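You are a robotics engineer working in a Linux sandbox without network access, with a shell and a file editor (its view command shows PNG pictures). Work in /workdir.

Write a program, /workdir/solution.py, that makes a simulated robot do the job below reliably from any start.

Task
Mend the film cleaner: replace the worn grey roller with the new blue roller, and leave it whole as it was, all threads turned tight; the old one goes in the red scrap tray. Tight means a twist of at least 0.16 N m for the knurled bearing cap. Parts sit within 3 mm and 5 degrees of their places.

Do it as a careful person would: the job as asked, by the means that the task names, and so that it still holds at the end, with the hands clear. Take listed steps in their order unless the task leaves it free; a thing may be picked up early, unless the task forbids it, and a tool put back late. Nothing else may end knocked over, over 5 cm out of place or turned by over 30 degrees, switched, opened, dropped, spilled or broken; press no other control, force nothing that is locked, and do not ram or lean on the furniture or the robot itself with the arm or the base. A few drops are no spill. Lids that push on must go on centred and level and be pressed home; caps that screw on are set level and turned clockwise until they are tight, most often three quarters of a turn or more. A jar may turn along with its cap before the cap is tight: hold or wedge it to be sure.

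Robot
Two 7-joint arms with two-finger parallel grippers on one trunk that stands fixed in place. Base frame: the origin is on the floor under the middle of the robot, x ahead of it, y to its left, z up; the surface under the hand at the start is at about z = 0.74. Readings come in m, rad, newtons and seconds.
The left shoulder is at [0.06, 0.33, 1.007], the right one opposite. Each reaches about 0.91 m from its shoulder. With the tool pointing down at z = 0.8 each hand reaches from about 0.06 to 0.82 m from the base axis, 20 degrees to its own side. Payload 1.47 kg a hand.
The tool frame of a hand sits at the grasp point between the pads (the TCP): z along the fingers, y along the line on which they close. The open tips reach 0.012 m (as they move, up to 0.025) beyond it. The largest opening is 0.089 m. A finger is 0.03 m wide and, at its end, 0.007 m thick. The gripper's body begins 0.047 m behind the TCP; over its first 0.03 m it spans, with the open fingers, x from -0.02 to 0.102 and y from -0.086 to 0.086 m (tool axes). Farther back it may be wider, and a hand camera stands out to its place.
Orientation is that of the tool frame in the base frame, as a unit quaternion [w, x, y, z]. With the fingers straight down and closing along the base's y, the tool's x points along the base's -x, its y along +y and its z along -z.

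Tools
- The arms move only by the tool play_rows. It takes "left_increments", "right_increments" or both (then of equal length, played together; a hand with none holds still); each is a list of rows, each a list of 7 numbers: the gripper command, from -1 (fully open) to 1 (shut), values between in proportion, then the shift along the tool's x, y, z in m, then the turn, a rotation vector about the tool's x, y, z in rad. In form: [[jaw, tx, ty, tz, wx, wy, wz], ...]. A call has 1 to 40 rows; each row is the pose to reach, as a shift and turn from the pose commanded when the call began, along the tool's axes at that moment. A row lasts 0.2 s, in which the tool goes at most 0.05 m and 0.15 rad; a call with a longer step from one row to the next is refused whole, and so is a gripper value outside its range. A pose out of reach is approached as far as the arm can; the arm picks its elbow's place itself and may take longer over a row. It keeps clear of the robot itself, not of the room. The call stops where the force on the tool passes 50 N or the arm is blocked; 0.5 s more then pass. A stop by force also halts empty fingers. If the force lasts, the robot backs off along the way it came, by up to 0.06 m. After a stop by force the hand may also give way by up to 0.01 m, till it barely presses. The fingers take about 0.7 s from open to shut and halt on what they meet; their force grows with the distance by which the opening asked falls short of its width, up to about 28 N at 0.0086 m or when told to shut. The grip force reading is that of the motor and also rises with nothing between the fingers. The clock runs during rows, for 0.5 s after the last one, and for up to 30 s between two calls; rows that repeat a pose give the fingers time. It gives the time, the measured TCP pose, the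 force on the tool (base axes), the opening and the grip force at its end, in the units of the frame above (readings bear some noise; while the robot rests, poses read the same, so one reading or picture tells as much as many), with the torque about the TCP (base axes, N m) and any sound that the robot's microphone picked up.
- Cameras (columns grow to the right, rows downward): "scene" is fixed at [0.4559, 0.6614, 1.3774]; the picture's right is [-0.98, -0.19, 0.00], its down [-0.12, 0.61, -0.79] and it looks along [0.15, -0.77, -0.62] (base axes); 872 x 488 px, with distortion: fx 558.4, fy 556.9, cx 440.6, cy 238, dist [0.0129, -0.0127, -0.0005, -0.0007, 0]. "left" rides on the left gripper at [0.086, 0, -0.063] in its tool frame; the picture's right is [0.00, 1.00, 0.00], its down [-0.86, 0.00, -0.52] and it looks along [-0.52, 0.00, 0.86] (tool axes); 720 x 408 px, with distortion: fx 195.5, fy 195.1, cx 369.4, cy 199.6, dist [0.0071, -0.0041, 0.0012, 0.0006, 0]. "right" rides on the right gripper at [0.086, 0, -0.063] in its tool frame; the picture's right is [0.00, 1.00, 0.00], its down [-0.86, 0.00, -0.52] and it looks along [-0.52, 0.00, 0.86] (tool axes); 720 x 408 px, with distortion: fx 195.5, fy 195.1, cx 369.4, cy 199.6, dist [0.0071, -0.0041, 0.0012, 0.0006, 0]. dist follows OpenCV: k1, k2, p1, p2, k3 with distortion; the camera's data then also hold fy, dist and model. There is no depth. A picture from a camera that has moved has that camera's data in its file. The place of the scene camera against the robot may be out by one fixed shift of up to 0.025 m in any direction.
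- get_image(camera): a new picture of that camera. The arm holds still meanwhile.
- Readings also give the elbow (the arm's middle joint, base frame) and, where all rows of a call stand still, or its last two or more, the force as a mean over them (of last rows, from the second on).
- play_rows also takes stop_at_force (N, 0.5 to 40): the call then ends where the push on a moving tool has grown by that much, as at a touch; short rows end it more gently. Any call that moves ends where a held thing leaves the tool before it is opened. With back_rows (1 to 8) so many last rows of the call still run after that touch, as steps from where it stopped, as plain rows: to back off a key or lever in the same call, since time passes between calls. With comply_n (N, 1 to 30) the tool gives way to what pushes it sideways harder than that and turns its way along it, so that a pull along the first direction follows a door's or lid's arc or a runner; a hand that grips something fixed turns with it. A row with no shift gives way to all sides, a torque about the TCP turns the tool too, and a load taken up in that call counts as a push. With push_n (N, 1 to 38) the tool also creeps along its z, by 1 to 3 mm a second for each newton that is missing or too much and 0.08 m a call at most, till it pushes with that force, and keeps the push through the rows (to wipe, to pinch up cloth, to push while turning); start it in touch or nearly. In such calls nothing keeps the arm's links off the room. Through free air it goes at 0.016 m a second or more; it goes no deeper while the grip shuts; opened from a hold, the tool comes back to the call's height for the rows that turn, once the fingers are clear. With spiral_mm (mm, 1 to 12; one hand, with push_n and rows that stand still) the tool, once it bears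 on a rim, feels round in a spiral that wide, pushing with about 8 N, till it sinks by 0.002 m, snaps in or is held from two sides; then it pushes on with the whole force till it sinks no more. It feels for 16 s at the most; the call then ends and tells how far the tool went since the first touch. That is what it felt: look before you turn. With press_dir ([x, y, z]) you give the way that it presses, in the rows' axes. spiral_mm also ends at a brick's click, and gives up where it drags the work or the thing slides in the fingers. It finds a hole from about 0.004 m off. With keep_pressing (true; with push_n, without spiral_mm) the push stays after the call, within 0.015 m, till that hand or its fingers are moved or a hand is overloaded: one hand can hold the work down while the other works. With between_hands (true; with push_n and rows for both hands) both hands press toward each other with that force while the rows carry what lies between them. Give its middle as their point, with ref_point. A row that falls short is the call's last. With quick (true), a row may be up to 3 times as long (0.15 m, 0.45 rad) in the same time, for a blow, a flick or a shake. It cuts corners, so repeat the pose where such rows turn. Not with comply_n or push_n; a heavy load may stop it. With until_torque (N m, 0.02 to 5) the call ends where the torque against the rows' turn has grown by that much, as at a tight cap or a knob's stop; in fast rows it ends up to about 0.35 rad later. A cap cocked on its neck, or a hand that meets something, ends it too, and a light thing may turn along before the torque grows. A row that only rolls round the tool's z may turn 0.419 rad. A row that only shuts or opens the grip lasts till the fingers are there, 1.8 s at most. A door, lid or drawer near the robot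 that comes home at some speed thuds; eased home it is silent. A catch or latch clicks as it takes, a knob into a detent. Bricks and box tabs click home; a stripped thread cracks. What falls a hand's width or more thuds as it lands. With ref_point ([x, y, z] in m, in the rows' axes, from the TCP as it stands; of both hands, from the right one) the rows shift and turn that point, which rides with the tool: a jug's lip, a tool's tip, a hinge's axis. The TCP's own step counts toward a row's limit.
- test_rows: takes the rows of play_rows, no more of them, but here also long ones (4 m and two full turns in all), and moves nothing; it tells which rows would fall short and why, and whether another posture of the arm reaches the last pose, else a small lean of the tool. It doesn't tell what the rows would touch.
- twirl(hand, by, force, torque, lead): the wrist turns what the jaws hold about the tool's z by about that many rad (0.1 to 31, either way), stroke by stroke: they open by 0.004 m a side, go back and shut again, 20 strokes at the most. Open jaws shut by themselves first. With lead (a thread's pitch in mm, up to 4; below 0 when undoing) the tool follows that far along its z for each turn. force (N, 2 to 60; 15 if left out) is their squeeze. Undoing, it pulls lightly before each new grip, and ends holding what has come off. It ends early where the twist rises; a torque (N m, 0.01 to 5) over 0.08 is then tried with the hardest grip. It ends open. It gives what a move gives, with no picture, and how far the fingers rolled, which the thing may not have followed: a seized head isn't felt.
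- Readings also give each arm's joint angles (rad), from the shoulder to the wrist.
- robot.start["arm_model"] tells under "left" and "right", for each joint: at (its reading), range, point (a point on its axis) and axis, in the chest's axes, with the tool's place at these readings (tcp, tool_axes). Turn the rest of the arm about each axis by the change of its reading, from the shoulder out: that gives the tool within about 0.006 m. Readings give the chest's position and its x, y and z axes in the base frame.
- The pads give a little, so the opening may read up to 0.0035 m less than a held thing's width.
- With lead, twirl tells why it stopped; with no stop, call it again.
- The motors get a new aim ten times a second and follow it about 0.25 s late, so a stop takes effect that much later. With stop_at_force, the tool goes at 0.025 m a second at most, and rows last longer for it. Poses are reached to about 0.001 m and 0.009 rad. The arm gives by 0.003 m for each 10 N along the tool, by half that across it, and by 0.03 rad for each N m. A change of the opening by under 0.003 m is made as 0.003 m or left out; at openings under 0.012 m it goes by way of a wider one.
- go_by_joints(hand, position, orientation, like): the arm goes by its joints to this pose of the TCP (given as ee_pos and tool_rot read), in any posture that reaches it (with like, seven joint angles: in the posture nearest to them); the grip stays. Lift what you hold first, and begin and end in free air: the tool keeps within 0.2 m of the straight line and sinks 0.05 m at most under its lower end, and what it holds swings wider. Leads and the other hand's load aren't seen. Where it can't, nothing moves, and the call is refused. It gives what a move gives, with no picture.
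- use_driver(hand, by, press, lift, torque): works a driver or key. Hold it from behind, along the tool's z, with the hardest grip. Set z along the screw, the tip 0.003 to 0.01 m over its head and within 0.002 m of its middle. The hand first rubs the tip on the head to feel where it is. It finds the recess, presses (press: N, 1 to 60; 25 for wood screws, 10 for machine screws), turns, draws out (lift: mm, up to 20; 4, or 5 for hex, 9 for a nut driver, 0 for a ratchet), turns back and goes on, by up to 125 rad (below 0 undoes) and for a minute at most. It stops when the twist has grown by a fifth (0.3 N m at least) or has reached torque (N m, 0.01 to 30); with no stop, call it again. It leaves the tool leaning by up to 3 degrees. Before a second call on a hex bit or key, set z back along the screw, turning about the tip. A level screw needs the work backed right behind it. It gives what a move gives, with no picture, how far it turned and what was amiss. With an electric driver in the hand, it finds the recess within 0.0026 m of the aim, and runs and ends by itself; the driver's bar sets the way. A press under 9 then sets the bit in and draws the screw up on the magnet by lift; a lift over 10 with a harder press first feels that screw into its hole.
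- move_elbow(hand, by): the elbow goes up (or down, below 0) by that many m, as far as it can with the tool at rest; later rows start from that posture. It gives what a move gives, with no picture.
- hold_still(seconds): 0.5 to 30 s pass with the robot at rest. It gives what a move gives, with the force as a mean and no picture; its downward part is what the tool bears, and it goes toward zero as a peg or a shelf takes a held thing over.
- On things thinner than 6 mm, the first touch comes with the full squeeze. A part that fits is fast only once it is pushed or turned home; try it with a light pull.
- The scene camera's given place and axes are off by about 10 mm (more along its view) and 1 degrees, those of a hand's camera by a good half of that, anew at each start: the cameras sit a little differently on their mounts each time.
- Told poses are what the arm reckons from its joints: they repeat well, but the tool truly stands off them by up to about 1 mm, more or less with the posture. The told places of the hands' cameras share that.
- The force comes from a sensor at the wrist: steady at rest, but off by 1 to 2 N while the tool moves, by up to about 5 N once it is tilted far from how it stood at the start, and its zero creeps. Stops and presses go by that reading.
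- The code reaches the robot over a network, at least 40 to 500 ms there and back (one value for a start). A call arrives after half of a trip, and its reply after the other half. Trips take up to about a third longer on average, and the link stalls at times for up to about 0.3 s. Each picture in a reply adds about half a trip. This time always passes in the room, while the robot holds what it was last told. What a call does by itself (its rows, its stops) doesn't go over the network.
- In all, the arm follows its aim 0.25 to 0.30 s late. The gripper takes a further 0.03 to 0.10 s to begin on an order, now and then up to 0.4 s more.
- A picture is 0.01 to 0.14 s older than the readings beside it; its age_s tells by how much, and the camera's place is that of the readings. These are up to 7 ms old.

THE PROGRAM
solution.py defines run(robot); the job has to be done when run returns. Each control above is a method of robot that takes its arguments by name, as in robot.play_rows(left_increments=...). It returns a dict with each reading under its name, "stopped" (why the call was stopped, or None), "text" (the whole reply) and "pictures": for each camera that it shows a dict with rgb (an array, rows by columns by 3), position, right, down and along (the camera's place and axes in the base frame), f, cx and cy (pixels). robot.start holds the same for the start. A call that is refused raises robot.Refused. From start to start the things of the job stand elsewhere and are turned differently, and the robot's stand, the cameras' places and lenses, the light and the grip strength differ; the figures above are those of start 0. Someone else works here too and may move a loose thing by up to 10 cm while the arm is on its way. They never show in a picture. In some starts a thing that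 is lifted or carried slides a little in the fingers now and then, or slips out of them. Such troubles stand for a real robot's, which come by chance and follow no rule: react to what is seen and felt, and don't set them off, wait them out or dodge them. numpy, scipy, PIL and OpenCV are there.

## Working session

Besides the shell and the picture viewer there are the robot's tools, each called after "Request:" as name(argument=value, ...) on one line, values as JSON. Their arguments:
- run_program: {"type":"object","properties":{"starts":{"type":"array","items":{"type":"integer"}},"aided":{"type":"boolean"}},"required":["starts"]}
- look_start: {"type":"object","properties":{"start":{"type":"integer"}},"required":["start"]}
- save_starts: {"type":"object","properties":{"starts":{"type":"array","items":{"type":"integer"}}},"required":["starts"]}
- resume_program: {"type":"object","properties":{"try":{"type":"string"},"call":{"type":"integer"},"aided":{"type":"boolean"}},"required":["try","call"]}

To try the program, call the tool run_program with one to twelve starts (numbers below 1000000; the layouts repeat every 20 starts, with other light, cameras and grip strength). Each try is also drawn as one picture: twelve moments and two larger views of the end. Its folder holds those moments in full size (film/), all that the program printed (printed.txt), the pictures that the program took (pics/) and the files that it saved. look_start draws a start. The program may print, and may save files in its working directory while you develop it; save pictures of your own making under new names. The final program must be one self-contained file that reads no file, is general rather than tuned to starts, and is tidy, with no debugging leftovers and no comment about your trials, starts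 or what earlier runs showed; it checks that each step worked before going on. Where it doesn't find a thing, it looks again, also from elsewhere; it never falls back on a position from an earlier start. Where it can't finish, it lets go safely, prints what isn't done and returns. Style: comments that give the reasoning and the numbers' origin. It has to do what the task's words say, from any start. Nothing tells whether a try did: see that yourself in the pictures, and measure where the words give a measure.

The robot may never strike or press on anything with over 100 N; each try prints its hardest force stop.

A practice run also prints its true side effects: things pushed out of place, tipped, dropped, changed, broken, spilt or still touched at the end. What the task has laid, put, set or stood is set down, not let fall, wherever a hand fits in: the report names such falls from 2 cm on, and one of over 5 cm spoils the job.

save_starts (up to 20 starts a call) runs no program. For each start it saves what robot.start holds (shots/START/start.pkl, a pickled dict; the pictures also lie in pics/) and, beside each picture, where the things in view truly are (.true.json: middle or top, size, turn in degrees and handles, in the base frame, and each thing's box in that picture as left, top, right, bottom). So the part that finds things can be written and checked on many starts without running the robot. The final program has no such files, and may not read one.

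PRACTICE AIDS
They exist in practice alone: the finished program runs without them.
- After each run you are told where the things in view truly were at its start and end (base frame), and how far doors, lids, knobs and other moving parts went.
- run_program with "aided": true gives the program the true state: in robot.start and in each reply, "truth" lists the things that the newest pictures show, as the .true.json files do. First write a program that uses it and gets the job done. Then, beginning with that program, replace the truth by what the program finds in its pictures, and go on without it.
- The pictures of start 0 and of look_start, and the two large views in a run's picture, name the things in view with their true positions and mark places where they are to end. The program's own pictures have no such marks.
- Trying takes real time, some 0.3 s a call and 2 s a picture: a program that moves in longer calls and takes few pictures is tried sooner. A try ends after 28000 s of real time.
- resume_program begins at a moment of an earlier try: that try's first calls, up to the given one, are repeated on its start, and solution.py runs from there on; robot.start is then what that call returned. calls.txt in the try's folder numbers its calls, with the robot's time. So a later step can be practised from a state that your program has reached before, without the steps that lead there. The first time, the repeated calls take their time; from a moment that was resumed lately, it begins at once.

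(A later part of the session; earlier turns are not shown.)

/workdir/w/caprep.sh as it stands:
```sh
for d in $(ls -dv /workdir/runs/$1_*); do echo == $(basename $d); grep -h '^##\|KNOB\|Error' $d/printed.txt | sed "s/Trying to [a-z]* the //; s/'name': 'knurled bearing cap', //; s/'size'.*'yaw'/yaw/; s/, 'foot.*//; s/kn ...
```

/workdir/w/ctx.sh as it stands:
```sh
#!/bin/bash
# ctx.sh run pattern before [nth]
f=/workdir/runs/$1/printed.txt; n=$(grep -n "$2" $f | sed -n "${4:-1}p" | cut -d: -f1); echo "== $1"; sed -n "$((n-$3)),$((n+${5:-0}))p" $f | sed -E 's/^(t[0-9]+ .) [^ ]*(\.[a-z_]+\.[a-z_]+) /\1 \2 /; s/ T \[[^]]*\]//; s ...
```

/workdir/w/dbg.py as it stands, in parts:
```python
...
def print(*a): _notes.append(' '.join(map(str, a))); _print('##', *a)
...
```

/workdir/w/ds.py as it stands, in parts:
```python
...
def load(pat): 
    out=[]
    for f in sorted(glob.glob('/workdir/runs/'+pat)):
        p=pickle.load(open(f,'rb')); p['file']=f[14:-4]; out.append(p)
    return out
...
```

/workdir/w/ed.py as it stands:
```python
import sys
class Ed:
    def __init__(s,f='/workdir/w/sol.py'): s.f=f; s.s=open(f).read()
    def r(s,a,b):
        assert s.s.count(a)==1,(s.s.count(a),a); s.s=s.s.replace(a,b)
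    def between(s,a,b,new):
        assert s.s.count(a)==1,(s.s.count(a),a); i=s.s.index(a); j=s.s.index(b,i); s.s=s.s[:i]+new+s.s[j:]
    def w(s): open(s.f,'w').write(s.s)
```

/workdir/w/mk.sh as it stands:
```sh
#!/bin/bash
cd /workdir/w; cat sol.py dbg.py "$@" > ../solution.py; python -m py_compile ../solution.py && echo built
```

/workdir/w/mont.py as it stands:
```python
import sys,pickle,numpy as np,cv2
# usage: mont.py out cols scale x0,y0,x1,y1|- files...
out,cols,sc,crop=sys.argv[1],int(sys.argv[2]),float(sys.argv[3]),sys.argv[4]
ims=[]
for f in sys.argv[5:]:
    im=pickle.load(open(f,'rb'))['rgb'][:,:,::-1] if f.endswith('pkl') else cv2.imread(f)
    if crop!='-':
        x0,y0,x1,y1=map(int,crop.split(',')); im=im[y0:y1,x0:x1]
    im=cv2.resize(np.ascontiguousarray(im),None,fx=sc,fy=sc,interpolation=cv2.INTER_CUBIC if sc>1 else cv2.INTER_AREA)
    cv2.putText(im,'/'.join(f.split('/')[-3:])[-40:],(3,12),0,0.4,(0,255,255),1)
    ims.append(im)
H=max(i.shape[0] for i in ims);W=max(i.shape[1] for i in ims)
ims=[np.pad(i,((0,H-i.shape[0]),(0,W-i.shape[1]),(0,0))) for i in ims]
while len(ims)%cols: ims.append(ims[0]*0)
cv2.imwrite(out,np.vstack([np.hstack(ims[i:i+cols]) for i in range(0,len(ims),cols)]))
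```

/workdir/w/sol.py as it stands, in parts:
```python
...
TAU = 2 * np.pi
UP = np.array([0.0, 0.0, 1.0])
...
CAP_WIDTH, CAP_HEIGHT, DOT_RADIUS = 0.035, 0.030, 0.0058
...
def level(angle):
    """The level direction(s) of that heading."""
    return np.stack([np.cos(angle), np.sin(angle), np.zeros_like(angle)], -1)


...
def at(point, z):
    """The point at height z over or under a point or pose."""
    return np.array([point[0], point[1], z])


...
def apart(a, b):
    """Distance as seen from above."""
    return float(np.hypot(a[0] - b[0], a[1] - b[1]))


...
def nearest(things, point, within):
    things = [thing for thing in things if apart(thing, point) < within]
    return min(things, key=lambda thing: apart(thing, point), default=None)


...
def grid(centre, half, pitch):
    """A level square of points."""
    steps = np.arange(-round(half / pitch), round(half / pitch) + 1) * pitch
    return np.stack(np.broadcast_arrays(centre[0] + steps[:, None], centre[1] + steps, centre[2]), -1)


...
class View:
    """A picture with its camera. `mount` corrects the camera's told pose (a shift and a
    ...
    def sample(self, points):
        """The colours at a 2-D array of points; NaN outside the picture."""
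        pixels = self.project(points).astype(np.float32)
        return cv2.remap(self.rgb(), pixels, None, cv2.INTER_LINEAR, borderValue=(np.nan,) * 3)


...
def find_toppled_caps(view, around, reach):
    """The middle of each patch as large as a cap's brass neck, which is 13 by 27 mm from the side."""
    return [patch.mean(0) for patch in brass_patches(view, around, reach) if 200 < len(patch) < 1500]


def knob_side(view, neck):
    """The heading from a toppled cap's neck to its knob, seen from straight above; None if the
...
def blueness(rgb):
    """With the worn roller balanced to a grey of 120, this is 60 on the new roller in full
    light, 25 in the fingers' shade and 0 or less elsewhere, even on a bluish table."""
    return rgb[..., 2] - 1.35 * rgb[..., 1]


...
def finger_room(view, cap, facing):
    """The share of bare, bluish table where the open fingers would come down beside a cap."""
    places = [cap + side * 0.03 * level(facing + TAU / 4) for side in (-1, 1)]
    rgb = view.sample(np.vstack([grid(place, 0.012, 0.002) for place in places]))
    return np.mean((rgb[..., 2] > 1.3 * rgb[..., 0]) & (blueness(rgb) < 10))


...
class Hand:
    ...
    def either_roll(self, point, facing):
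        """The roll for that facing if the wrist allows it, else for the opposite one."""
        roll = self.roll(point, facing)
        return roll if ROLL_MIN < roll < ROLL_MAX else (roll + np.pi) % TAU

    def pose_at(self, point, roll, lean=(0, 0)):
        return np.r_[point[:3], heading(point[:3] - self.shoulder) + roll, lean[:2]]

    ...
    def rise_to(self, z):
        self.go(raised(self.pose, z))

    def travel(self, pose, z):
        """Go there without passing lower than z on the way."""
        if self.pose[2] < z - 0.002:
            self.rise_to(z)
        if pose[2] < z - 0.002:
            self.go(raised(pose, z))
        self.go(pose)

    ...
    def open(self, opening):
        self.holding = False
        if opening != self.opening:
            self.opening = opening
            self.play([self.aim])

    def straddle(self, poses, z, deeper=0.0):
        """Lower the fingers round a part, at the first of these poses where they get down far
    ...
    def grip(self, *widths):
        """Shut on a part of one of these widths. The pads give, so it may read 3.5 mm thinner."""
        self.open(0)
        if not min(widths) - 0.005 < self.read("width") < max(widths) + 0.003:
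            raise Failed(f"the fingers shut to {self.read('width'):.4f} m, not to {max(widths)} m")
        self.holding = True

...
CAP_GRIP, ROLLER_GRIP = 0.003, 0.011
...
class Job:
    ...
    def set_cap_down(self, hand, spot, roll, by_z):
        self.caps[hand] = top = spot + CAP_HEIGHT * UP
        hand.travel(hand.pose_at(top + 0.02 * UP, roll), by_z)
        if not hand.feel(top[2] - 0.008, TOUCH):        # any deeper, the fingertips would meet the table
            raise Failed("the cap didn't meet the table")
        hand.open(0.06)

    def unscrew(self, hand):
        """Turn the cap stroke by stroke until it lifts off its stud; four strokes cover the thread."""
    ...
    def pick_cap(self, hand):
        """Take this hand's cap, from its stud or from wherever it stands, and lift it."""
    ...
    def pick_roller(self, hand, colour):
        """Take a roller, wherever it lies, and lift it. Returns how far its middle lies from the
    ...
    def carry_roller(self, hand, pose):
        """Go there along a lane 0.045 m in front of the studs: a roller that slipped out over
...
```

```bash
cd /workdir/w; ./ctx.sh 017_start60 "fingers shut to" 14 1; ./ctx.sh 017_start64 "fingers shut to" 14 1; ./ctx.sh 017_start60 "land on something" 13 1
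```

```text
== 017_start60
t288 r .rise_to.go [ 0.5822 -0.1902 0.8318 1.5694] e [ 0.4 0.5 -0.5] [-1 3 -1] F [-0.2 -0.2 -0.4] w 0.034 j [0.1 0.4 0.2 1.9] IH [-1.1 0.2 16.8] y-106 t180 z0.815
t292 r .travel.go [ 0.3604 -0.0822 0.8316 3.8332] e [ 0.2 -0.2 -0.7] [ 1 1 -4] F [-0.7 -0.3 0.2] w 0.034 j [ 0.2 -0. 0.5 -0. ] IH [ 0.4 -1.2 16.6] y24 t179 z0.815
t294 r .travel.go [ 0.3599 -0.0825 0.789 3.8332] e [-0.3 -0.5 -0.3] [ 1 -1 -3] F [-0.2 -0.4 -0.1] w 0.034 j [0.2 0.1 0.5 0.1] IH [ 1. -1.1 17. ] y24 t179 z0.772
t296 r .set_cap_down.feel [ 0.3606 -0.0821 0.7721 3.8332] e [ 0.4 -0.1 10.8] [ 1 3 -3] F [-0.5 -0.6 1.4] w 0.034 j [0.2 0.2 0.5 0.1] : the force on the tool changed IH [ 0.9 -0.6 17.1] y24 t180 z0.755
t297 r .set_cap_down.open [ 0.3597 -0.0824 0.7719 3.8332] e [-0.5 -0.4 -0.2] [ 1 1 -2] F [-0.4 -0.3 0.2] w 0.0599 j [0.2 0.1 0.5 0.1] IH [ 1.1 -0.9 16.9] y24 t180 z0.755
t298 r .rise_to.go [ 0.3599 -0.0816 0.8522 3.8332] e [-0.3 0.4 -0.1] [ 1 3 -3] F [-0.3 -0.5 0.2] w 0.0599 j [ 0.2 -0.1 0.5 -0.1] 
t300 r .travel.go [ 0.2942 -0.137 0.8989 3.8332] e [ 0.3 -0.2 -0.4] [ 1 3 -3] F [-0.2 -0.8 0.1] w 0.0599 j [ 0.3 -0.5 0.4 -0.2] 
LOOK 33 remove_cap.pick_cap.stand_cap_up.look_down_on_cap
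 find_toppled_caps [ 0.3605 -0.0819 0.7693] err [ 0.5 -0.9 14.3]
 KNOB None [{'name': 'knurled bearing cap', 'centre': [0.36, -0.081, 0.755], 'size': [0.035, 0.035, 0.03], 'yaw': 24.0, 'tilt': 180, 'foot_top_z': [0.74, 0.77]}]
t301 r .straddle.open [ 0.2944 -0.1369 0.8989 3.8332] e [ 0.4 -0. -0.3] [ 1 0 -1] F [-0.2 -0.9 0.1] w 0.054 j [ 0.3 -0.5 0.4 -0.2] 
t304 r .straddle.go [ 0.3607 -0.0815 0.8992 5.2315] e [0.2 0.4 0. ] [ 0 -2 1] F [-0.3 -0.3 0.2] w 0.054 j [ 0.4 -0.2 0.3 -1.4] 
t312 r .straddle.feel [ 0.3601 -0.0822 0.7725 5.2315] e [-0.4 -0.3 0.2] [ 0 -4 0] F [ 0.1 -0.3 0.4] w 0.054 j [ 0.4 0.1 0.3 -1.3] 
t314 r .grip.open [ 0.3601 -0.0822 0.7727 5.2315] e [-0.3 -0.2 0.3] [ 0 -3 0] F [-0.2 -0.4 0.4] w 0.0 j [ 0.4 0.1 0.3 -1.3] 
## Trying to take the right cap off: the fingers shut to 0.0000 m, not to 0.035 m.
== 017_start64
t650 r .rise_to.go [ 0.5741 -0.0912 0.8332 3.1436] e [-0. 0.1 0.4] [ 1 0 -3] F [-0.4 0. -1. ] w 0.035 j [0.2 0.5 0.2 0.5] IH [-0.2 -0.2 18.2] y-66 t180 z0.815
t652 r .travel.go [ 0.4606 -0.0306 0.8333 3.7807] e [ 0.5 -0. 0.5] [-4 1 3] F [-0.3 0.1 -0.3] w 0.035 j [0.2 0.3 0.4 0.1] IH [-0.7 0. 18.3] y-29 t180 z0.815
t654 r .travel.go [ 0.4604 -0.0308 0.7901 3.7781] e [ 0.3 -0.2 0.3] [-6 3 3] F [-0.4 -0.4 -1. ] w 0.035 j [0.3 0.4 0.4 0.2] IH [ 0.4 0.6 18.1] y-29 t180 z0.772
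t656 r .set_cap_down.feel [ 0.4608 -0.0301 0.7731 3.7781] e [ 0.7 0.5 11.3] [-6 3 3] F [-0.3 -0.1 -0.1] w 0.035 j [0.3 0.4 0.4 0.2] : the force on the tool changed IH [ 0.2 0.1 18.1] y-29 t180 z0.755
t657 r .set_cap_down.open [ 0.4607 -0.0301 0.7731 3.7781] e [0.6 0.5 0. ] [-6 3 3] F [-0.5 -0.4 -0.3] w 0.0597 j [0.3 0.4 0.4 0.2] IH [ 0.3 0.2 18.1] y-29 t180 z0.755
t658 r .rise_to.go [ 0.4599 -0.0305 0.8527 3.7889] e [-0.2 0.1 -0.1] [ 5 -1 -4] F [-0.2 -0.2 -0.3] w 0.0597 j [0.2 0.3 0.4 0.1] 
t660 r .travel.go [ 0.3916 -0.0825 0.8997 3.787 ] e [ 0.4 -0.4 -0.1] [ 3 -1 -3] F [-0.3 0. -0.6] w 0.0597 j [ 0.2 -0.1 0.4 -0. ] 
LOOK 66 refit_cap.pick_cap.stand_cap_up.look_down_on_cap
 find_toppled_caps [ 0.4607 -0.0294 0.7698] err [-0.3 0.6 14.8]
 KNOB None [{'name': 'knurled bearing cap', 'centre': [0.461, -0.03, 0.755], 'size': [0.035, 0.035, 0.03], 'yaw': -29.0, 'tilt': 180, 'foot_top_z': [0.74, 0.77]}]
t662 r .straddle.open [ 0.3916 -0.0818 0.8995 3.7807] e [ 0.3 0.5 -0.3] [-4 -1 -2] F [-0.1 0.1 -0.7] w 0.0536 j [ 0.2 -0.1 0.4 -0. ] 
t665 r .straddle.go [ 0.4614 -0.0295 0.8999 5.1876] e [ 0.7 -0.1 0.1] [ 2 -1 5] F [-0.3 -0.2 -0.2] w 0.0536 j [ 0.2 0.2 0.5 -1.3] 
t672 r .straddle.feel [ 0.4598 -0.0294 0.7727 5.1849] e [-0.9 -0. -0.1] [-1 -3 -1] F [-0.2 0. -0.2] w 0.0536 j [ 0.3 0.4 0.4 -1.2] 
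t674 r .grip.open [ 0.4599 -0.0293 0.7729 5.1849] e [-0.5 0.1 0.1] [ 0 -2 0] F [-0.1 0.1 0. ] w 0.0 j [ 0.3 0.4 0.4 -1.2] 
## Trying to screw the right cap tight: the fingers shut to 0.0000 m, not to 0.035 m.
== 017_start60
LOOK 75 refit_cap.pick_cap.stand_cap_up.look_down_on_cap
 find_toppled_caps [0.4864 0.0213 0.7693] err [-5.6 -6.7 12.3]
 KNOB 0.69047868366216 [{'name': 'knurled bearing cap', 'centre': [0.492, 0.028, 0.757], 'size': [0.035, 0.035, 0.03], 'yaw': 129.0, 'tilt': 90, 'foot_top_z': [0.735, 0.778]}]
t646 l .straddle.open [0.4181 0.0731 0.899 2.5177] e [ 0.2 0.2 -0.2] [-1 -3 1] F [ 0.3 0.1 -0.3] w 0.054 j [ 0. -0. 0.6 -0. ] 
t651 l .straddle.go [0.4935 0.0267 0.8997 0.2547] e [ 0.1 -0.4 0.5] [1 0 0] F [ 0.2 0.5 -0.1] w 0.054 j [-0. 0.3 0.7 -2.1] 
t658 l .straddle.feel [0.4937 0.0261 0.7786 0.2547] e [ 0.3 -1. 6.3] [ 1 -3 -4] F [0.2 0.7 1. ] w 0.054 j [ 0.1 0.6 0.6 -2. ] : the force on the tool changed IH [ 1.2 2.4 21.6] y129 t90 z0.757
t659 l .rise_to.go [0.4939 0.0263 0.8519 0.2527] e [ 0.5 -0.8 -0.4] [-1 -6 -3] F [ 0.3 0.4 -0.1] w 0.054 j [-0. 0.4 0.7 -2. ] 
t664 l .straddle.go [0.4937 0.027 0.8519 2.6982] e [ 0.3 -0.1 -0.4] [ 1 -4 1] F [0.2 0.2 0. ] w 0.054 j [0.3 0.3 0.3 0.2] 
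t669 l .straddle.feel [0.4935 0.0262 0.7789 2.6982] e [ 0.1 -0.9 6.6] [ 1 -4 1] F [-0.2 0.2 0.8] w 0.054 j [0.4 0.5 0.3 0.3] : the force on the tool changed IH [-2.1 -1.1 21.9] y129 t90 z0.757
t670 l .rise_to.go [0.494 0.0266 0.8525 2.6982] e [ 0.6 -0.5 0.2] [ 1 -6 1] F [ 0.2 0.4 -0.2] w 0.054 j [0.3 0.3 0.3 0.2] 
t674 l .straddle.go [0.4933 0.0272 0.8518 0.6897] e [-0.1 0.1 -0.5] [-1 -5 -4] F [ 0.2 0.3 -0.2] w 0.054 j [ 0.1 0.4 0.6 -1.6] 
t679 l .straddle.feel [0.4948 0.0255 0.778 0.6916] e [ 1.4 -1.6 5.7] [ 1 -7 -11] F [-0.7 1. 1.6] w 0.054 j [ 0.1 0.5 0.5 -1.6] : the force on the tool changed IH [ 0.6 4. 21. ] y129 t90 z0.757
t681 l .rise_to.go [0.4936 0.0264 0.852 0.6916] e [ 0.2 -0.7 -0.3] [ 1 -7 -11] F [ 0.4 0.6 -0.3] w 0.054 j [ 0.1 0.4 0.6 -1.6] 
## Trying to screw the left cap tight: the fingers land on something beside the part.
```

```bash
cd /workdir/w; f=$(ls ../runs/017_start60/p_*_l_*look_down* | head -1); python mont.py m.png 2 1.3 - $f $(ls ../runs/017_start60/p_*_r_*look_down* | head -2 | tail -1)  $(ls ../runs/017_start64/p_*_r_*look_down* | head -2 | tail -1) $(ls ../runs/017_start71/p_*_l_*look_down* | head -2 | tail -1)
```

```text
(no output)
```

View /workdir/w/m.png

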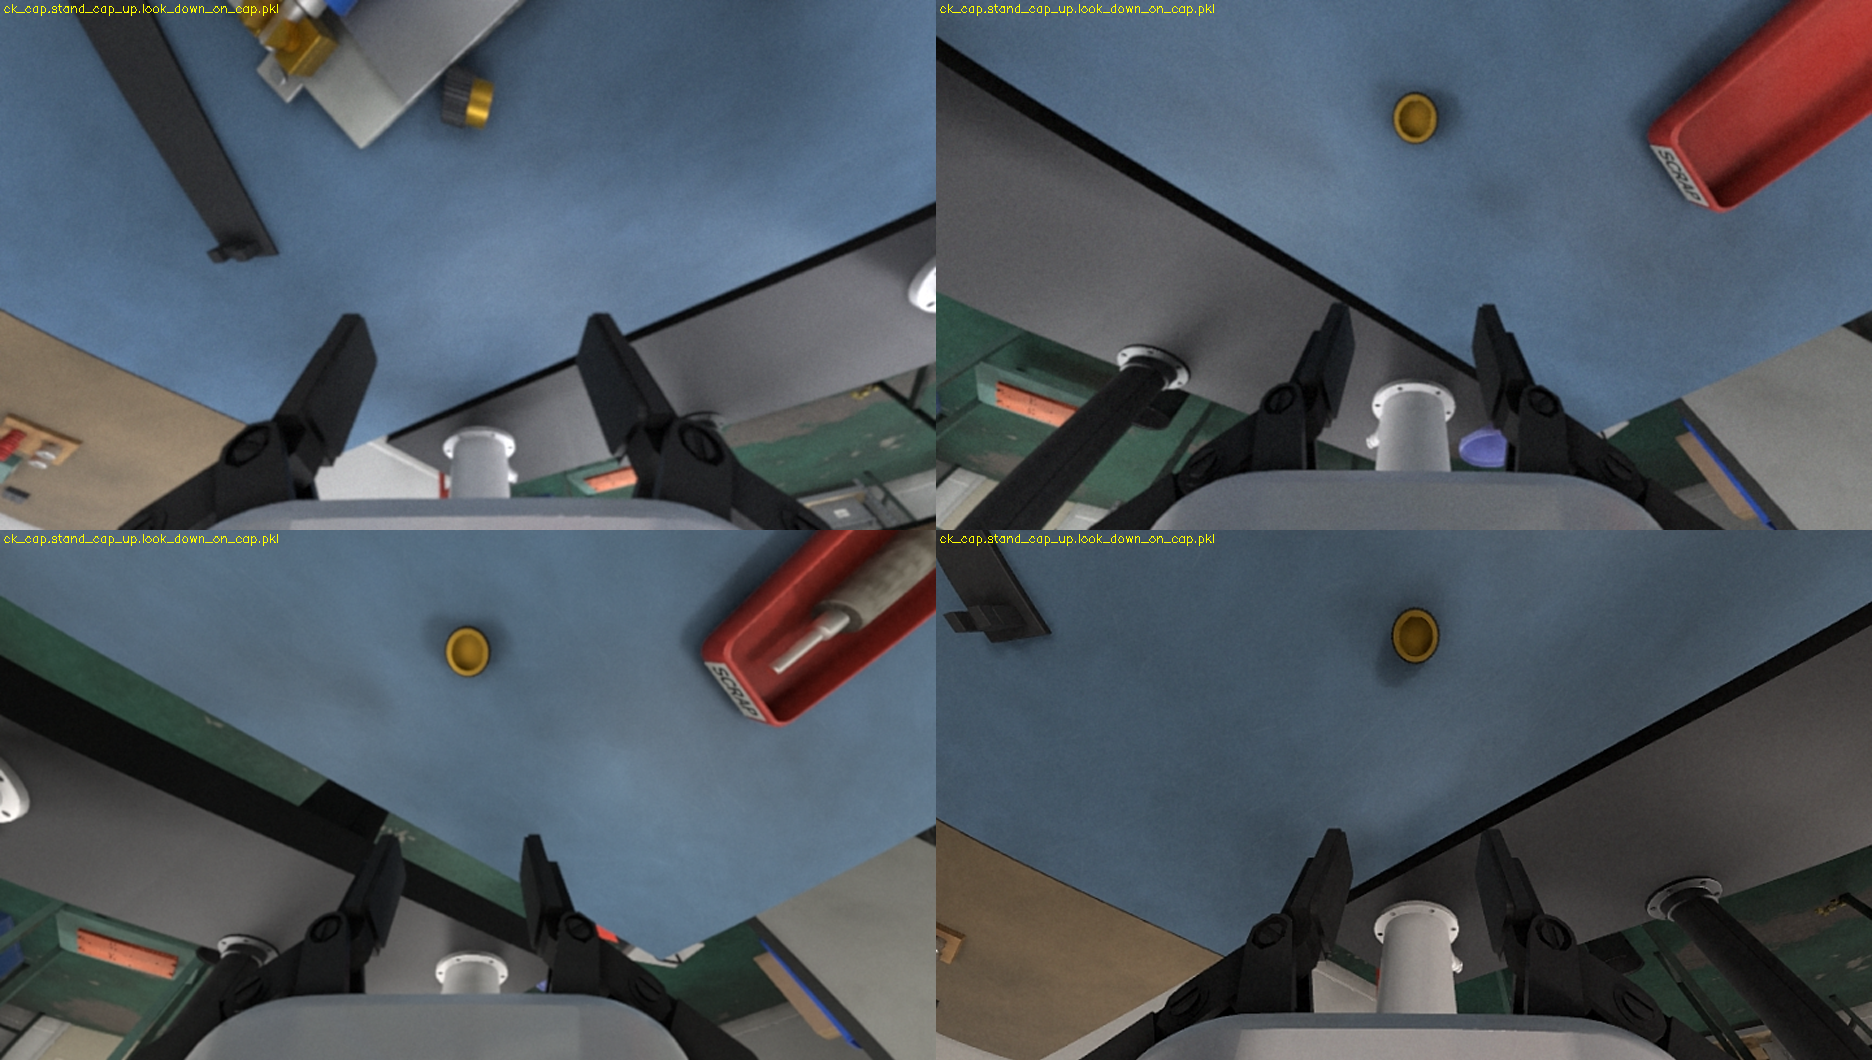

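```bash
cd /workdir/w; python - <<'E'
from ed import Ed
e=Ed()
e.between('''def finger_room(view, cap, facing):''','''def measure_blue_roller''','''def roomiest_grips(view, cap, axis):
    """Places and facings for taking a toppled cap, those with most bare, bluish table under the
    fingertips first. Of equally roomy ones, those square to the cap's axis come first."""
    def room(grip):
        """Each open fingertip is 30 by 7 mm and 27 mm from the middle; 3 mm are added all round."""
        place, facing = grip
        along, across = np.meshgrid(np.linspace(-0.018, 0.018, 19), np.outer([-1, 1], np.linspace(0.024, 0.037, 7)))
        rgb = view.sample(place + along[..., None] * level(facing) + across[..., None] * level(facing + TAU / 4))
        return np.mean((rgb[..., 2] > 1.3 * rgb[..., 0]) & (blueness(rgb) < 10))

    facings = axis + np.radians([turn + side for turn in (0, 15, -15, 30, -30, 45) for side in (0, 90)])
    grips = [(cap + shift * level(facing), facing) for facing in facings for shift in (0, 0.007, -0.007)]
    return sorted(grips, key=room, reverse=True)


''')
e.between('''        facings = (knob or 0) + np.radians''','''        self.set_cap_down(hand, spot, np.pi, self.carry_z)''','''        hand.straddle([hand.pose_at(place + CAP_GRIP * UP, hand.either_roll(place, facing))
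                       for place, facing in roomiest_grips(view, cap, knob or 0)[:3]], self.clear_z)
        hand.grip(CAP_HEIGHT, np.hypot(CAP_HEIGHT, CAP_WIDTH))
''')
e.r('''        """Shut on a part of one of these widths. The pads give, so it may read 3.5 mm thinner."""''','''        """Shut on a part of this width, or between two. The pads give, so it may read 3.5 mm thinner."""''')
e.w()
E
cat > t17.py <<'E'
import pickle,numpy as np,cv2,sol,glob
from sol import *
ims=[]
for f in sorted(glob.glob('../runs/01[1237]_*/p_*look_down*.pkl')):
    p=pickle.load(open(f,'rb')); v=View(p,p['mount'],p['gain'])
    near=at(v.eye,0.7695); neck=nearest(find_toppled_caps(v,near,0.05),near,0.04)
    if neck is None: continue
    knob=knob_side(v,neck); cap=neck if knob is None else neck+0.009*level(knob)
    gs=roomiest_grips(v,cap,knob or 0)[:3]
    if abs(gs[0][1]-(knob or 0))<1e-6 and apart(gs[0][0],cap)<1e-6: continue
    g=grid(cap,0.06,0.0005); im=np.ascontiguousarray(np.nan_to_num(v.sample(g)).clip(0,255).astype(np.uint8)[:,:,::-1])
    for (pl,fa),col in list(zip(gs,[(0,255,0),(0,255,255),(0,0,255)]))[::-1]:
        for s in (-1,1):
            P=np.array([pl+a*level(fa)+s*b*level(fa+TAU/4) for a,b in ((-.015,.027),(.015,.027),(.015,.034),(-.015,.034))])
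            cv2.polylines(im,[((P-cap)[:,[1,0]]/0.0005+120).astype(np.int32)],True,col,1)
    cv2.putText(im,f[8:25],(3,12),0,0.4,(255,255,255),1); ims.append(im)
print(len(ims))
while len(ims)%6: ims.append(ims[0]*0)
cv2.imwrite('m.png',np.vstack([np.hstack(ims[i:i+6]) for i in range(0,len(ims),6)]))
E
python t17.py
```

```text
12
```

View /workdir/w/m.png

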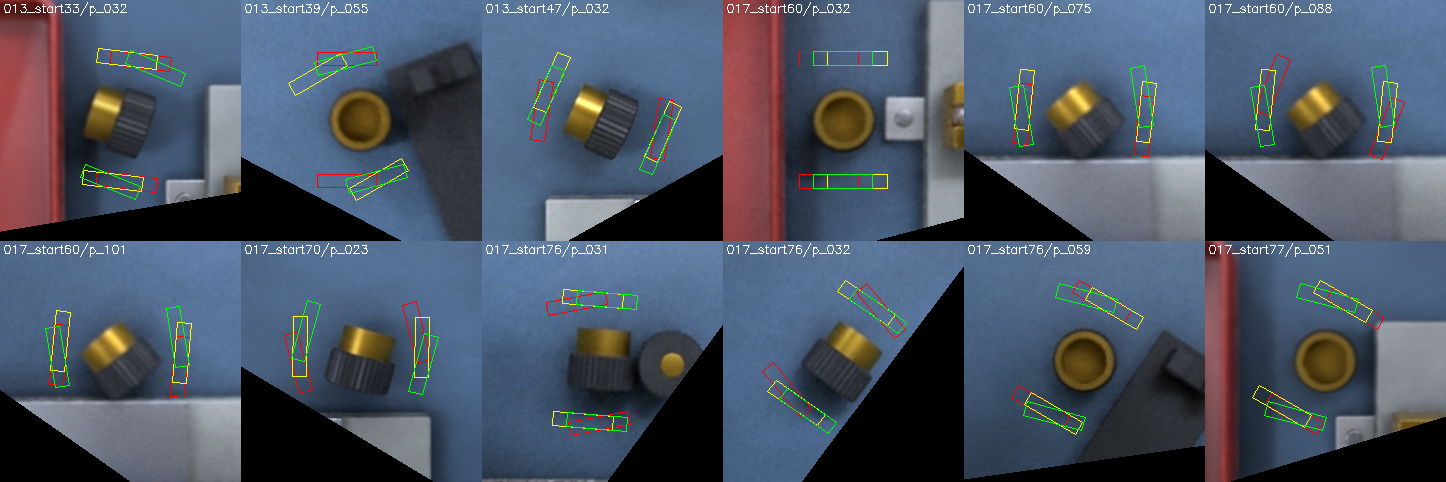

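```bash
cd /workdir/w; cat > inj1.py <<'E'
_P = 'remove_cap.set_cap_down.travel.go'; _G = 'scrap_grey_roller.carry_roller.go'; _B = 'fit_blue_roller.carry_roller.go'; _S = 'start_cap.travel.go'; _L = 'refit_cap.pick_cap.rise_to.go'
_BL = 'fit_blue_roller.pick_roller.feel'; _GT = 'scrap_grey_roller.travel.go'; _U = 'remove_cap.pick_cap.unscrew.feel'
FAULTS = {0: [('l', _L, 1), ('r', _P, 0.3)],
 5: [('l', _P, 0.1), ('r', _GT, 0.5), ('l', _BL, 1)],
 6: [('r', _P, 0.1), ('r', _GT, 0.2), ('l', _B, 2.9)],
 7: [('l', _S, 0.9), ('r', _G, 3), ('l', _BL, 1)],
 13: [('r', _S, 0.9), ('r', _G, 0.5), ('l', _B, 0.3)],
 14: [('l', _P, 0.65), ('r', _GT, 0.8), ('l', _B, 0.85)],
 15: [('r', _P, 0.45), ('r', _G, 1.9), ('l', _B, 1.2)],
 18: [('l', _S, 0.7), ('r', _G, 1.55), ('l', _B, 0.2)],
 19: [('r', _S, 0.35), ('r', _G, 1.2), ('l', _B, 1.5)],
 4: [('l', _L, 1), ('r', _G, 1.45), ('l', _B, 0.5)],
 9: [('r', _L, 1), ('r', _G, 1.65), ('l', _B, 1.5)],
 16: [('l', _P, 0.3), ('r', _G, 2.5), ('l', _B, 1.7)]}
E
./mk.sh inj0.py inj1.py
```

```text
built
```

Request:
run_program(starts=[60,65,66,67,73,74,75,78,79,84,89,96], aided=true)

```text
start 60: the program ran to its end; ended at 793 s after 417 calls; force stops 0; side effects: none; picture: runs/018_start60/film.png
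truly, at the start (base frame, m): new blue roller middle [0.609, 0.217, 0.764], turned -33.0 degrees; knurled bearing cap middle [0.58, 0.09, 0.794], turned -90.0 degrees; knurled bearing cap middle [0.58, -0.12, 0.794], turned -90.0 degrees; worn grey roller middle [0.58, -0.015, 0.773], turned -90.0 degrees; red scrap tray top [0.61, -0.27, 0.744], turned 180.0 degrees; roller rest middle [0.609, 0.218, 0.753], turned -33.0 degrees; red scrap tray middle [0.61, -0.27, 0.754], turned 180.0 degrees
truly, at the end (base frame, m): new blue roller middle [0.58, -0.015, 0.773], turned 90.0 degrees; knurled bearing cap middle [0.58, 0.09, 0.794], turned -159.0 degrees; knurled bearing cap middle [0.58, -0.12, 0.794], turned -62.0 degrees; worn grey roller middle [0.612, -0.276, 0.76], turned 0.0 degrees; red scrap tray top [0.611, -0.274, 0.744], turned -178.0 degrees; red scrap tray middle [0.611, -0.274, 0.754], turned -178.0 degrees; roller rest middle [0.609, 0.218, 0.753], turned -33.0 degrees

start 65: the program ran to its end; ended at 755 s after 386 calls; force stops 0; side effects: none; picture: runs/018_start65/film.png
truly, at the start (base frame, m): new blue roller middle [0.49, 0.27, 0.764], turned -1.0 degrees; knurled bearing cap middle [0.58, 0.14, 0.794], turned -90.0 degrees; knurled bearing cap middle [0.58, -0.07, 0.794], turned -90.0 degrees; worn grey roller middle [0.58, 0.035, 0.773], turned -90.0 degrees; red scrap tray top [0.61, -0.22, 0.744], turned 180.0 degrees; roller rest middle [0.49, 0.271, 0.753], turned -1.0 degrees; red scrap tray middle [0.61, -0.22, 0.754], turned 180.0 degrees
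truly, at the end (base frame, m): new blue roller middle [0.58, 0.034, 0.773], turned 90.0 degrees; knurled bearing cap middle [0.58, 0.14, 0.794], turned 178.0 degrees; knurled bearing cap middle [0.58, -0.07, 0.794], turned 7.0 degrees; worn grey roller middle [0.595, -0.233, 0.76], turned 0.0 degrees; red scrap tray top [0.6, -0.23, 0.744], turned 179.0 degrees; roller rest middle [0.49, 0.271, 0.753], turned -1.0 degrees; red scrap tray middle [0.6, -0.23, 0.754], turned 179.0 degrees

start 66: the program ran to its end; ended at 460 s after 234 calls; force stops 0; side effects: none; picture: runs/018_start66/film.png
truly, at the start (base frame, m): new blue roller middle [0.541, 0.387, 0.764], turned -8.0 degrees; knurled bearing cap middle [0.63, 0.24, 0.794], turned -90.0 degrees; knurled bearing cap middle [0.63, 0.03, 0.794], turned -90.0 degrees; worn grey roller middle [0.63, 0.135, 0.773], turned -90.0 degrees; red scrap tray top [0.66, -0.12, 0.744], turned 180.0 degrees; red scrap tray middle [0.66, -0.12, 0.754], turned 180.0 degrees; roller rest middle [0.541, 0.389, 0.753], turned -8.0 degrees
truly, at the end (base frame, m): new blue roller middle [0.541, 0.387, 0.764], turned -8.0 degrees; knurled bearing cap middle [0.497, 0.21, 0.755], turned -53.0 degrees; knurled bearing cap middle [0.594, 0.029, 0.771], turned -90.0 degrees; worn grey roller middle [0.63, 0.135, 0.773], turned -90.0 degrees; red scrap tray top [0.66, -0.12, 0.744], turned 180.0 degrees; roller rest middle [0.541, 0.389, 0.753], turned -8.0 degrees; red scrap tray middle [0.66, -0.12, 0.754], turned 180.0 degrees; leaflet middle [0.881, 0.214, 0.873], turned -106.0 degrees

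start 67: the program ran to its end; ended at 707 s after 338 calls; force stops 0; side effects: none; picture: runs/018_start67/film.png
truly, at the start (base frame, m): new blue roller middle [0.636, 0.309, 0.764], turned -12.0 degrees; knurled bearing cap middle [0.63, 0.14, 0.794], turned -90.0 degrees; knurled bearing cap middle [0.63, -0.07, 0.794], turned -90.0 degrees; worn grey roller middle [0.63, 0.035, 0.773], turned -90.0 degrees; red scrap tray top [0.66, -0.22, 0.744], turned 180.0 degrees; roller rest middle [0.636, 0.31, 0.753], turned -12.0 degrees
truly, at the end (base frame, m): new blue roller middle [0.63, 0.035, 0.773], turned 90.0 degrees; knurled bearing cap middle [0.63, 0.14, 0.794], turned 43.0 degrees; knurled bearing cap middle [0.63, -0.07, 0.794], turned 9.0 degrees; worn grey roller middle [0.659, -0.224, 0.76], turned 0.0 degrees; red scrap tray top [0.661, -0.22, 0.744], turned 180.0 degrees; roller rest middle [0.636, 0.311, 0.753], turned -12.0 degrees; red scrap tray middle [0.661, -0.22, 0.754], turned 180.0 degrees

start 73: the program ran to its end; ended at 749 s after 401 calls; force stops 0; side effects: fc cap1 on the floor; picture: runs/018_start73/film.png
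truly, at the start (base frame, m): new blue roller middle [0.633, 0.189, 0.764], turned 32.0 degrees; knurled bearing cap middle [0.63, 0.04, 0.794], turned -90.0 degrees; knurled bearing cap middle [0.63, -0.17, 0.794], turned -90.0 degrees; worn grey roller middle [0.63, -0.065, 0.773], turned -90.0 degrees; red scrap tray top [0.66, -0.32, 0.744], turned 180.0 degrees; red scrap tray middle [0.66, -0.32, 0.754], turned 180.0 degrees; roller rest middle [0.633, 0.19, 0.753], turned 32.0 degrees
truly, at the end (base frame, m): new blue roller middle [0.63, -0.064, 0.773], turned 90.0 degrees; knurled bearing cap middle [0.63, 0.04, 0.794], turned 9.0 degrees; knurled bearing cap middle [0.161, -0.224, 0.015], turned 73.0 degrees; worn grey roller middle [0.664, -0.321, 0.76], turned 0.0 degrees; red scrap tray top [0.661, -0.32, 0.744], turned 180.0 degrees; red scrap tray middle [0.661, -0.32, 0.754], turned 180.0 degrees; roller rest middle [0.632, 0.192, 0.753], turned 32.0 degrees

start 74: the program ran to its end; ended at 767 s after 414 calls; force stops 0; side effects: none; picture: runs/018_start74/film.png
truly, at the start (base frame, m): new blue roller middle [0.485, 0.228, 0.764], turned -3.0 degrees; knurled bearing cap middle [0.58, 0.09, 0.794], turned -90.0 degrees; knurled bearing cap middle [0.58, -0.12, 0.794], turned -90.0 degrees; worn grey roller middle [0.58, -0.015, 0.773], turned -90.0 degrees; red scrap tray top [0.61, -0.27, 0.744], turned 180.0 degrees; roller rest middle [0.485, 0.229, 0.753], turned -3.0 degrees; red scrap tray middle [0.61, -0.27, 0.754], turned 180.0 degrees; leaflet middle [0.801, 0.097, 0.873], turned -74.0 degrees
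truly, at the end (base frame, m): new blue roller middle [0.58, -0.015, 0.773], turned 90.0 degrees; knurled bearing cap middle [0.58, 0.09, 0.794], turned 155.0 degrees; knurled bearing cap middle [0.58, -0.12, 0.794], turned 33.0 degrees; worn grey roller middle [0.616, -0.275, 0.76], turned 1.0 degrees; red scrap tray top [0.611, -0.27, 0.744], turned 180.0 degrees; red scrap tray middle [0.611, -0.27, 0.754], turned 180.0 degrees; roller rest middle [0.485, 0.23, 0.753], turned -3.0 degrees

start 75: the program ran to its end; ended at 756 s after 401 calls; force stops 0; side effects: none; picture: runs/018_start75/film.png
truly, at the start (base frame, m): new blue roller middle [0.605, 0.278, 0.764], turned -11.0 degrees; knurled bearing cap middle [0.63, 0.19, 0.794], turned -90.0 degrees; knurled bearing cap middle [0.63, -0.02, 0.794], turned -90.0 degrees; worn grey roller middle [0.63, 0.085, 0.773], turned -90.0 degrees; red scrap tray top [0.66, -0.17, 0.744], turned 180.0 degrees; roller rest middle [0.606, 0.28, 0.753], turned -11.0 degrees; red scrap tray middle [0.66, -0.17, 0.754], turned 180.0 degrees
truly, at the end (base frame, m): new blue roller middle [0.63, 0.085, 0.773], turned 90.0 degrees; knurled bearing cap middle [0.63, 0.19, 0.794], turned 6.0 degrees; knurled bearing cap middle [0.63, -0.02, 0.794], turned 1.0 degrees; worn grey roller middle [0.66, -0.172, 0.76], turned 1.0 degrees; red scrap tray top [0.66, -0.171, 0.744], turned -179.0 degrees; roller rest middle [0.614, 0.279, 0.753], turned -10.0 degrees; red scrap tray middle [0.66, -0.171, 0.754], turned -179.0 degrees

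start 78: the program ran to its end; ended at 502 s after 257 calls; force stops 0; side effects: none; picture: runs/018_start78/film.png
truly, at the start (base frame, m): new blue roller middle [0.485, 0.358, 0.764], turned 30.0 degrees; knurled bearing cap middle [0.58, 0.24, 0.794], turned -90.0 degrees; knurled bearing cap middle [0.58, 0.03, 0.794], turned -90.0 degrees; worn grey roller middle [0.58, 0.135, 0.773], turned -90.0 degrees; red scrap tray top [0.61, -0.12, 0.744], turned 180.0 degrees; roller rest middle [0.484, 0.359, 0.753], turned 30.0 degrees; red scrap tray middle [0.61, -0.12, 0.754], turned 180.0 degrees; leaflet middle [0.808, 0.193, 0.873], turned -83.0 degrees
truly, at the end (base frame, m): new blue roller middle [0.519, 0.284, 0.756], turned 29.0 degrees; knurled bearing cap middle [0.449, 0.204, 0.755], turned -53.0 degrees; knurled bearing cap middle [0.45, 0.07, 0.755], turned -35.0 degrees; worn grey roller middle [0.616, -0.126, 0.76], turned 0.0 degrees; red scrap tray top [0.61, -0.122, 0.744], turned -179.0 degrees; roller rest middle [0.482, 0.365, 0.753], turned 32.0 degrees; leaflet middle [0.808, 0.193, 0.873], turned -83.0 degrees; red scrap tray middle [0.61, -0.122, 0.754], turned -179.0 degrees

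start 79: the program ran to its end; ended at 800 s after 369 calls; force stops 0; side effects: none; picture: runs/018_start79/film.png
truly, at the start (base frame, m): new blue roller middle [0.521, 0.209, 0.764], turned 20.0 degrees; knurled bearing cap middle [0.58, 0.09, 0.794], turned -90.0 degrees; knurled bearing cap middle [0.58, -0.12, 0.794], turned -90.0 degrees; worn grey roller middle [0.58, -0.015, 0.773], turned -90.0 degrees; red scrap tray top [0.61, -0.27, 0.744], turned 180.0 degrees; roller rest middle [0.52, 0.21, 0.753], turned 20.0 degrees; red scrap tray middle [0.61, -0.27, 0.754], turned 180.0 degrees; leaflet middle [0.786, 0.114, 0.873], turned -92.0 degrees
truly, at the end (base frame, m): new blue roller middle [0.58, -0.015, 0.773], turned 90.0 degrees; knurled bearing cap middle [0.58, 0.09, 0.794], turned 8.0 degrees; knurled bearing cap middle [0.58, -0.12, 0.794], turned 29.0 degrees; worn grey roller middle [0.609, -0.274, 0.76], turned 0.0 degrees; red scrap tray top [0.612, -0.27, 0.744], turned 180.0 degrees; red scrap tray middle [0.612, -0.27, 0.754], turned 180.0 degrees; roller rest middle [0.52, 0.211, 0.753], turned 20.0 degrees

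start 84: the program ran to its end; ended at 796 s after 412 calls; force stops 0; side effects: none; picture: runs/018_start84/film.png
truly, at the start (base frame, m): new blue roller middle [0.591, 0.295, 0.764], turned 12.0 degrees; knurled bearing cap middle [0.68, 0.14, 0.794], turned -90.0 degrees; knurled bearing cap middle [0.68, -0.07, 0.794], turned -90.0 degrees; worn grey roller middle [0.68, 0.035, 0.773], turned -90.0 degrees; red scrap tray top [0.71, -0.22, 0.744], turned 180.0 degrees; roller rest middle [0.59, 0.296, 0.753], turned 12.0 degrees; red scrap tray middle [0.71, -0.22, 0.754], turned 180.0 degrees
truly, at the end (base frame, m): new blue roller middle [0.68, 0.035, 0.773], turned 90.0 degrees; knurled bearing cap middle [0.68, 0.14, 0.794], turned -112.0 degrees; knurled bearing cap middle [0.68, -0.07, 0.794], turned 9.0 degrees; worn grey roller middle [0.714, -0.225, 0.76], turned 0.0 degrees; red scrap tray top [0.711, -0.221, 0.744], turned -180.0 degrees; roller rest middle [0.59, 0.297, 0.753], turned 12.0 degrees; red scrap tray middle [0.711, -0.221, 0.754], turned -180.0 degrees

start 89: the program ran to its end; ended at 800 s after 411 calls; force stops 0; side effects: none; picture: runs/018_start89/film.png
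truly, at the start (base frame, m): new blue roller middle [0.555, 0.146, 0.764], turned -1.0 degrees; knurled bearing cap middle [0.58, 0.04, 0.794], turned -90.0 degrees; knurled bearing cap middle [0.58, -0.17, 0.794], turned -90.0 degrees; worn grey roller middle [0.58, -0.065, 0.773], turned -90.0 degrees; red scrap tray top [0.61, -0.32, 0.744], turned 180.0 degrees; roller rest middle [0.555, 0.147, 0.753], turned -1.0 degrees; red scrap tray middle [0.61, -0.32, 0.754], turned 180.0 degrees
truly, at the end (base frame, m): new blue roller middle [0.58, -0.064, 0.773], turned 90.0 degrees; knurled bearing cap middle [0.58, 0.04, 0.794], turned 31.0 degrees; knurled bearing cap middle [0.58, -0.17, 0.794], turned 168.0 degrees; worn grey roller middle [0.607, -0.324, 0.76], turned 0.0 degrees; red scrap tray top [0.61, -0.32, 0.744], turned -180.0 degrees; red scrap tray middle [0.61, -0.32, 0.754], turned -180.0 degrees; roller rest middle [0.545, 0.154, 0.753], turned -4.0 degrees; thick gold punch middle [0.655, 0.881, 0.764], turned -90.0 degrees

start 96: the program ran to its end; ended at 838 s after 418 calls; force stops 0; side effects: none; picture: runs/018_start96/film.png
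truly, at the start (base frame, m): new blue roller middle [0.618, 0.389, 0.764], turned -33.0 degrees; knurled bearing cap middle [0.58, 0.24, 0.794], turned -90.0 degrees; knurled bearing cap middle [0.58, 0.03, 0.794], turned -90.0 degrees; worn grey roller middle [0.58, 0.135, 0.773], turned -90.0 degrees; red scrap tray top [0.61, -0.12, 0.744], turned 180.0 degrees; roller rest middle [0.619, 0.39, 0.753], turned -33.0 degrees; red scrap tray middle [0.61, -0.12, 0.754], turned 180.0 degrees
truly, at the end (base frame, m): new blue roller middle [0.58, 0.134, 0.773], turned 90.0 degrees; knurled bearing cap middle [0.58, 0.24, 0.794], turned 118.0 degrees; knurled bearing cap middle [0.58, 0.03, 0.794], turned 15.0 degrees; worn grey roller middle [0.61, -0.121, 0.76], turned 0.0 degrees; red scrap tray top [0.611, -0.12, 0.744], turned 180.0 degrees; roller rest middle [0.619, 0.391, 0.753], turned -33.0 degrees; leaflet middle [0.889, 0.253, 0.873], turned -83.0 degrees; red scrap tray middle [0.611, -0.12, 0.754], turned 180.0 degrees
```

```bash
cd /workdir/w; bash caprep.sh 018 | sed 's/scrap_grey_roller.carry_roller.go/G/; s/fit_blue_roller.carry_roller.go/B/; s/0000000[0-9]*//g; s/9999999[0-9]*//g; s/, yaw: [-0-9.]*, .tilt.://g'
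```

```text
== 018_start60
INJECT r  0.3|SLIP|K: [0.55, -0.162, 0.755] 180|K: [0.355, -0.085, 0.755] 180|INJECT l refit_cap.pick_cap.rise_to.go 1|SLIP|K: [0.495, -0.052, 0.755] 180|K: [0.355, 0.055, 0.755] 180|l 0.29|r 0.28|OK|
== 018_start65
INJECT l  0.1|SLIP|K: [0.489, 0.122, 0.755] 180|K: [0.361, 0.093, 0.755] 180|INJECT r scrap_grey_roller.travel.go 0.5|SLIP|INJECT l fit_blue_roller.pick_roller.feel 1|SLIP|l 0.29|r 0.28|OK|
== 018_start66
INJECT r  0.1|SLIP|right cap off: the cap is nowhere to be seen.|right cap off: the cap is nowhere to be seen.|right cap off: the cap is nowhere to be seen.|Not done: take the right cap off; lay the grey roller in the tray; fit the blue roller; sc|
== 018_start67
INJECT r G 1|SLIP|INJECT l fit_blue_roller.pick_roller.feel 1|SLIP|INJECT l start_cap.travel.go 0.9|SLIP|l 0.30|r 0.26|OK|
== 018_start73
INJECT r G 0.5|SLIP|INJECT l B 0.3|SLIP|l 0.28|INJECT r start_cap.travel.go 0.9|SLIP|right cap tight: the cap is nowhere to be seen.|right cap tight: the cap is nowhere to be seen.|right cap tight: the cap is nowhere to be seen.|Not done: screw the right cap tight.|
== 018_start74
INJECT l  0.65|SLIP|K: [0.425, 0.073, 0.755] 180|    KNOB None []|INJECT r scrap_grey_roller.travel.go 0.8|SLIP|INJECT l B 0.85|SLIP|l 0.26|r 0.29|OK|
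== 018_start75
INJECT r  0.45|SLIP|K: [0.571, -0.067, 0.755] 180|K: [0.411, 0.018, 0.755] 180|INJECT r G 0.8|SLIP|INJECT l B 0.1|SLIP|l 0.29|r 0.28|OK|
== 018_start78
INJECT r G 0.55|SLIP|INJECT l B 0.2|SLIP|blue roller: the fingers land on something beside the part.|blue roller: the fingers land on something beside the part.|blue roller: the fingers land on something beside the part.|Not done: fit the blue roller; screw the left cap tight; screw the right cap tight.|
== 018_start79
INJECT r G 0.1|SLIP|INJECT l B 0.5|SLIP|l 0.29|INJECT r start_cap.travel.go 0.35|SLIP|right cap tight: the right hand fell short of its pose.|right cap tight: the right hand fell short of its pose.|r 0.28|OK|
== 018_start84
INJECT r G 0.44|SLIP|INJECT l B 0.5|SLIP|INJECT l refit_cap.pick_cap.rise_to.go 1|SLIP|K: [0.594, 0.085, 0.755] 180|K: [0.466, 0.097, 0.755] 180|l 0.26|r 0.29|OK|
== 018_start89
INJECT r G 0.64|SLIP|INJECT l B 0.5|SLIP|l 0.28|INJECT r refit_cap.pick_cap.rise_to.go 1|SLIP|K: [0.413, -0.221, 0.755] 180|K: [0.36, -0.069, 0.755] 180|r 0.27|OK|
== 018_start96
INJECT l  0.3|SLIP|K: [0.266, 0.56, 0.758] 90|K: [0.362, 0.297, 0.757] 90|INJECT r G 0.5|SLIP|INJECT l B 0.7|SLIP|l 0.30|r 0.25|OK|
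```

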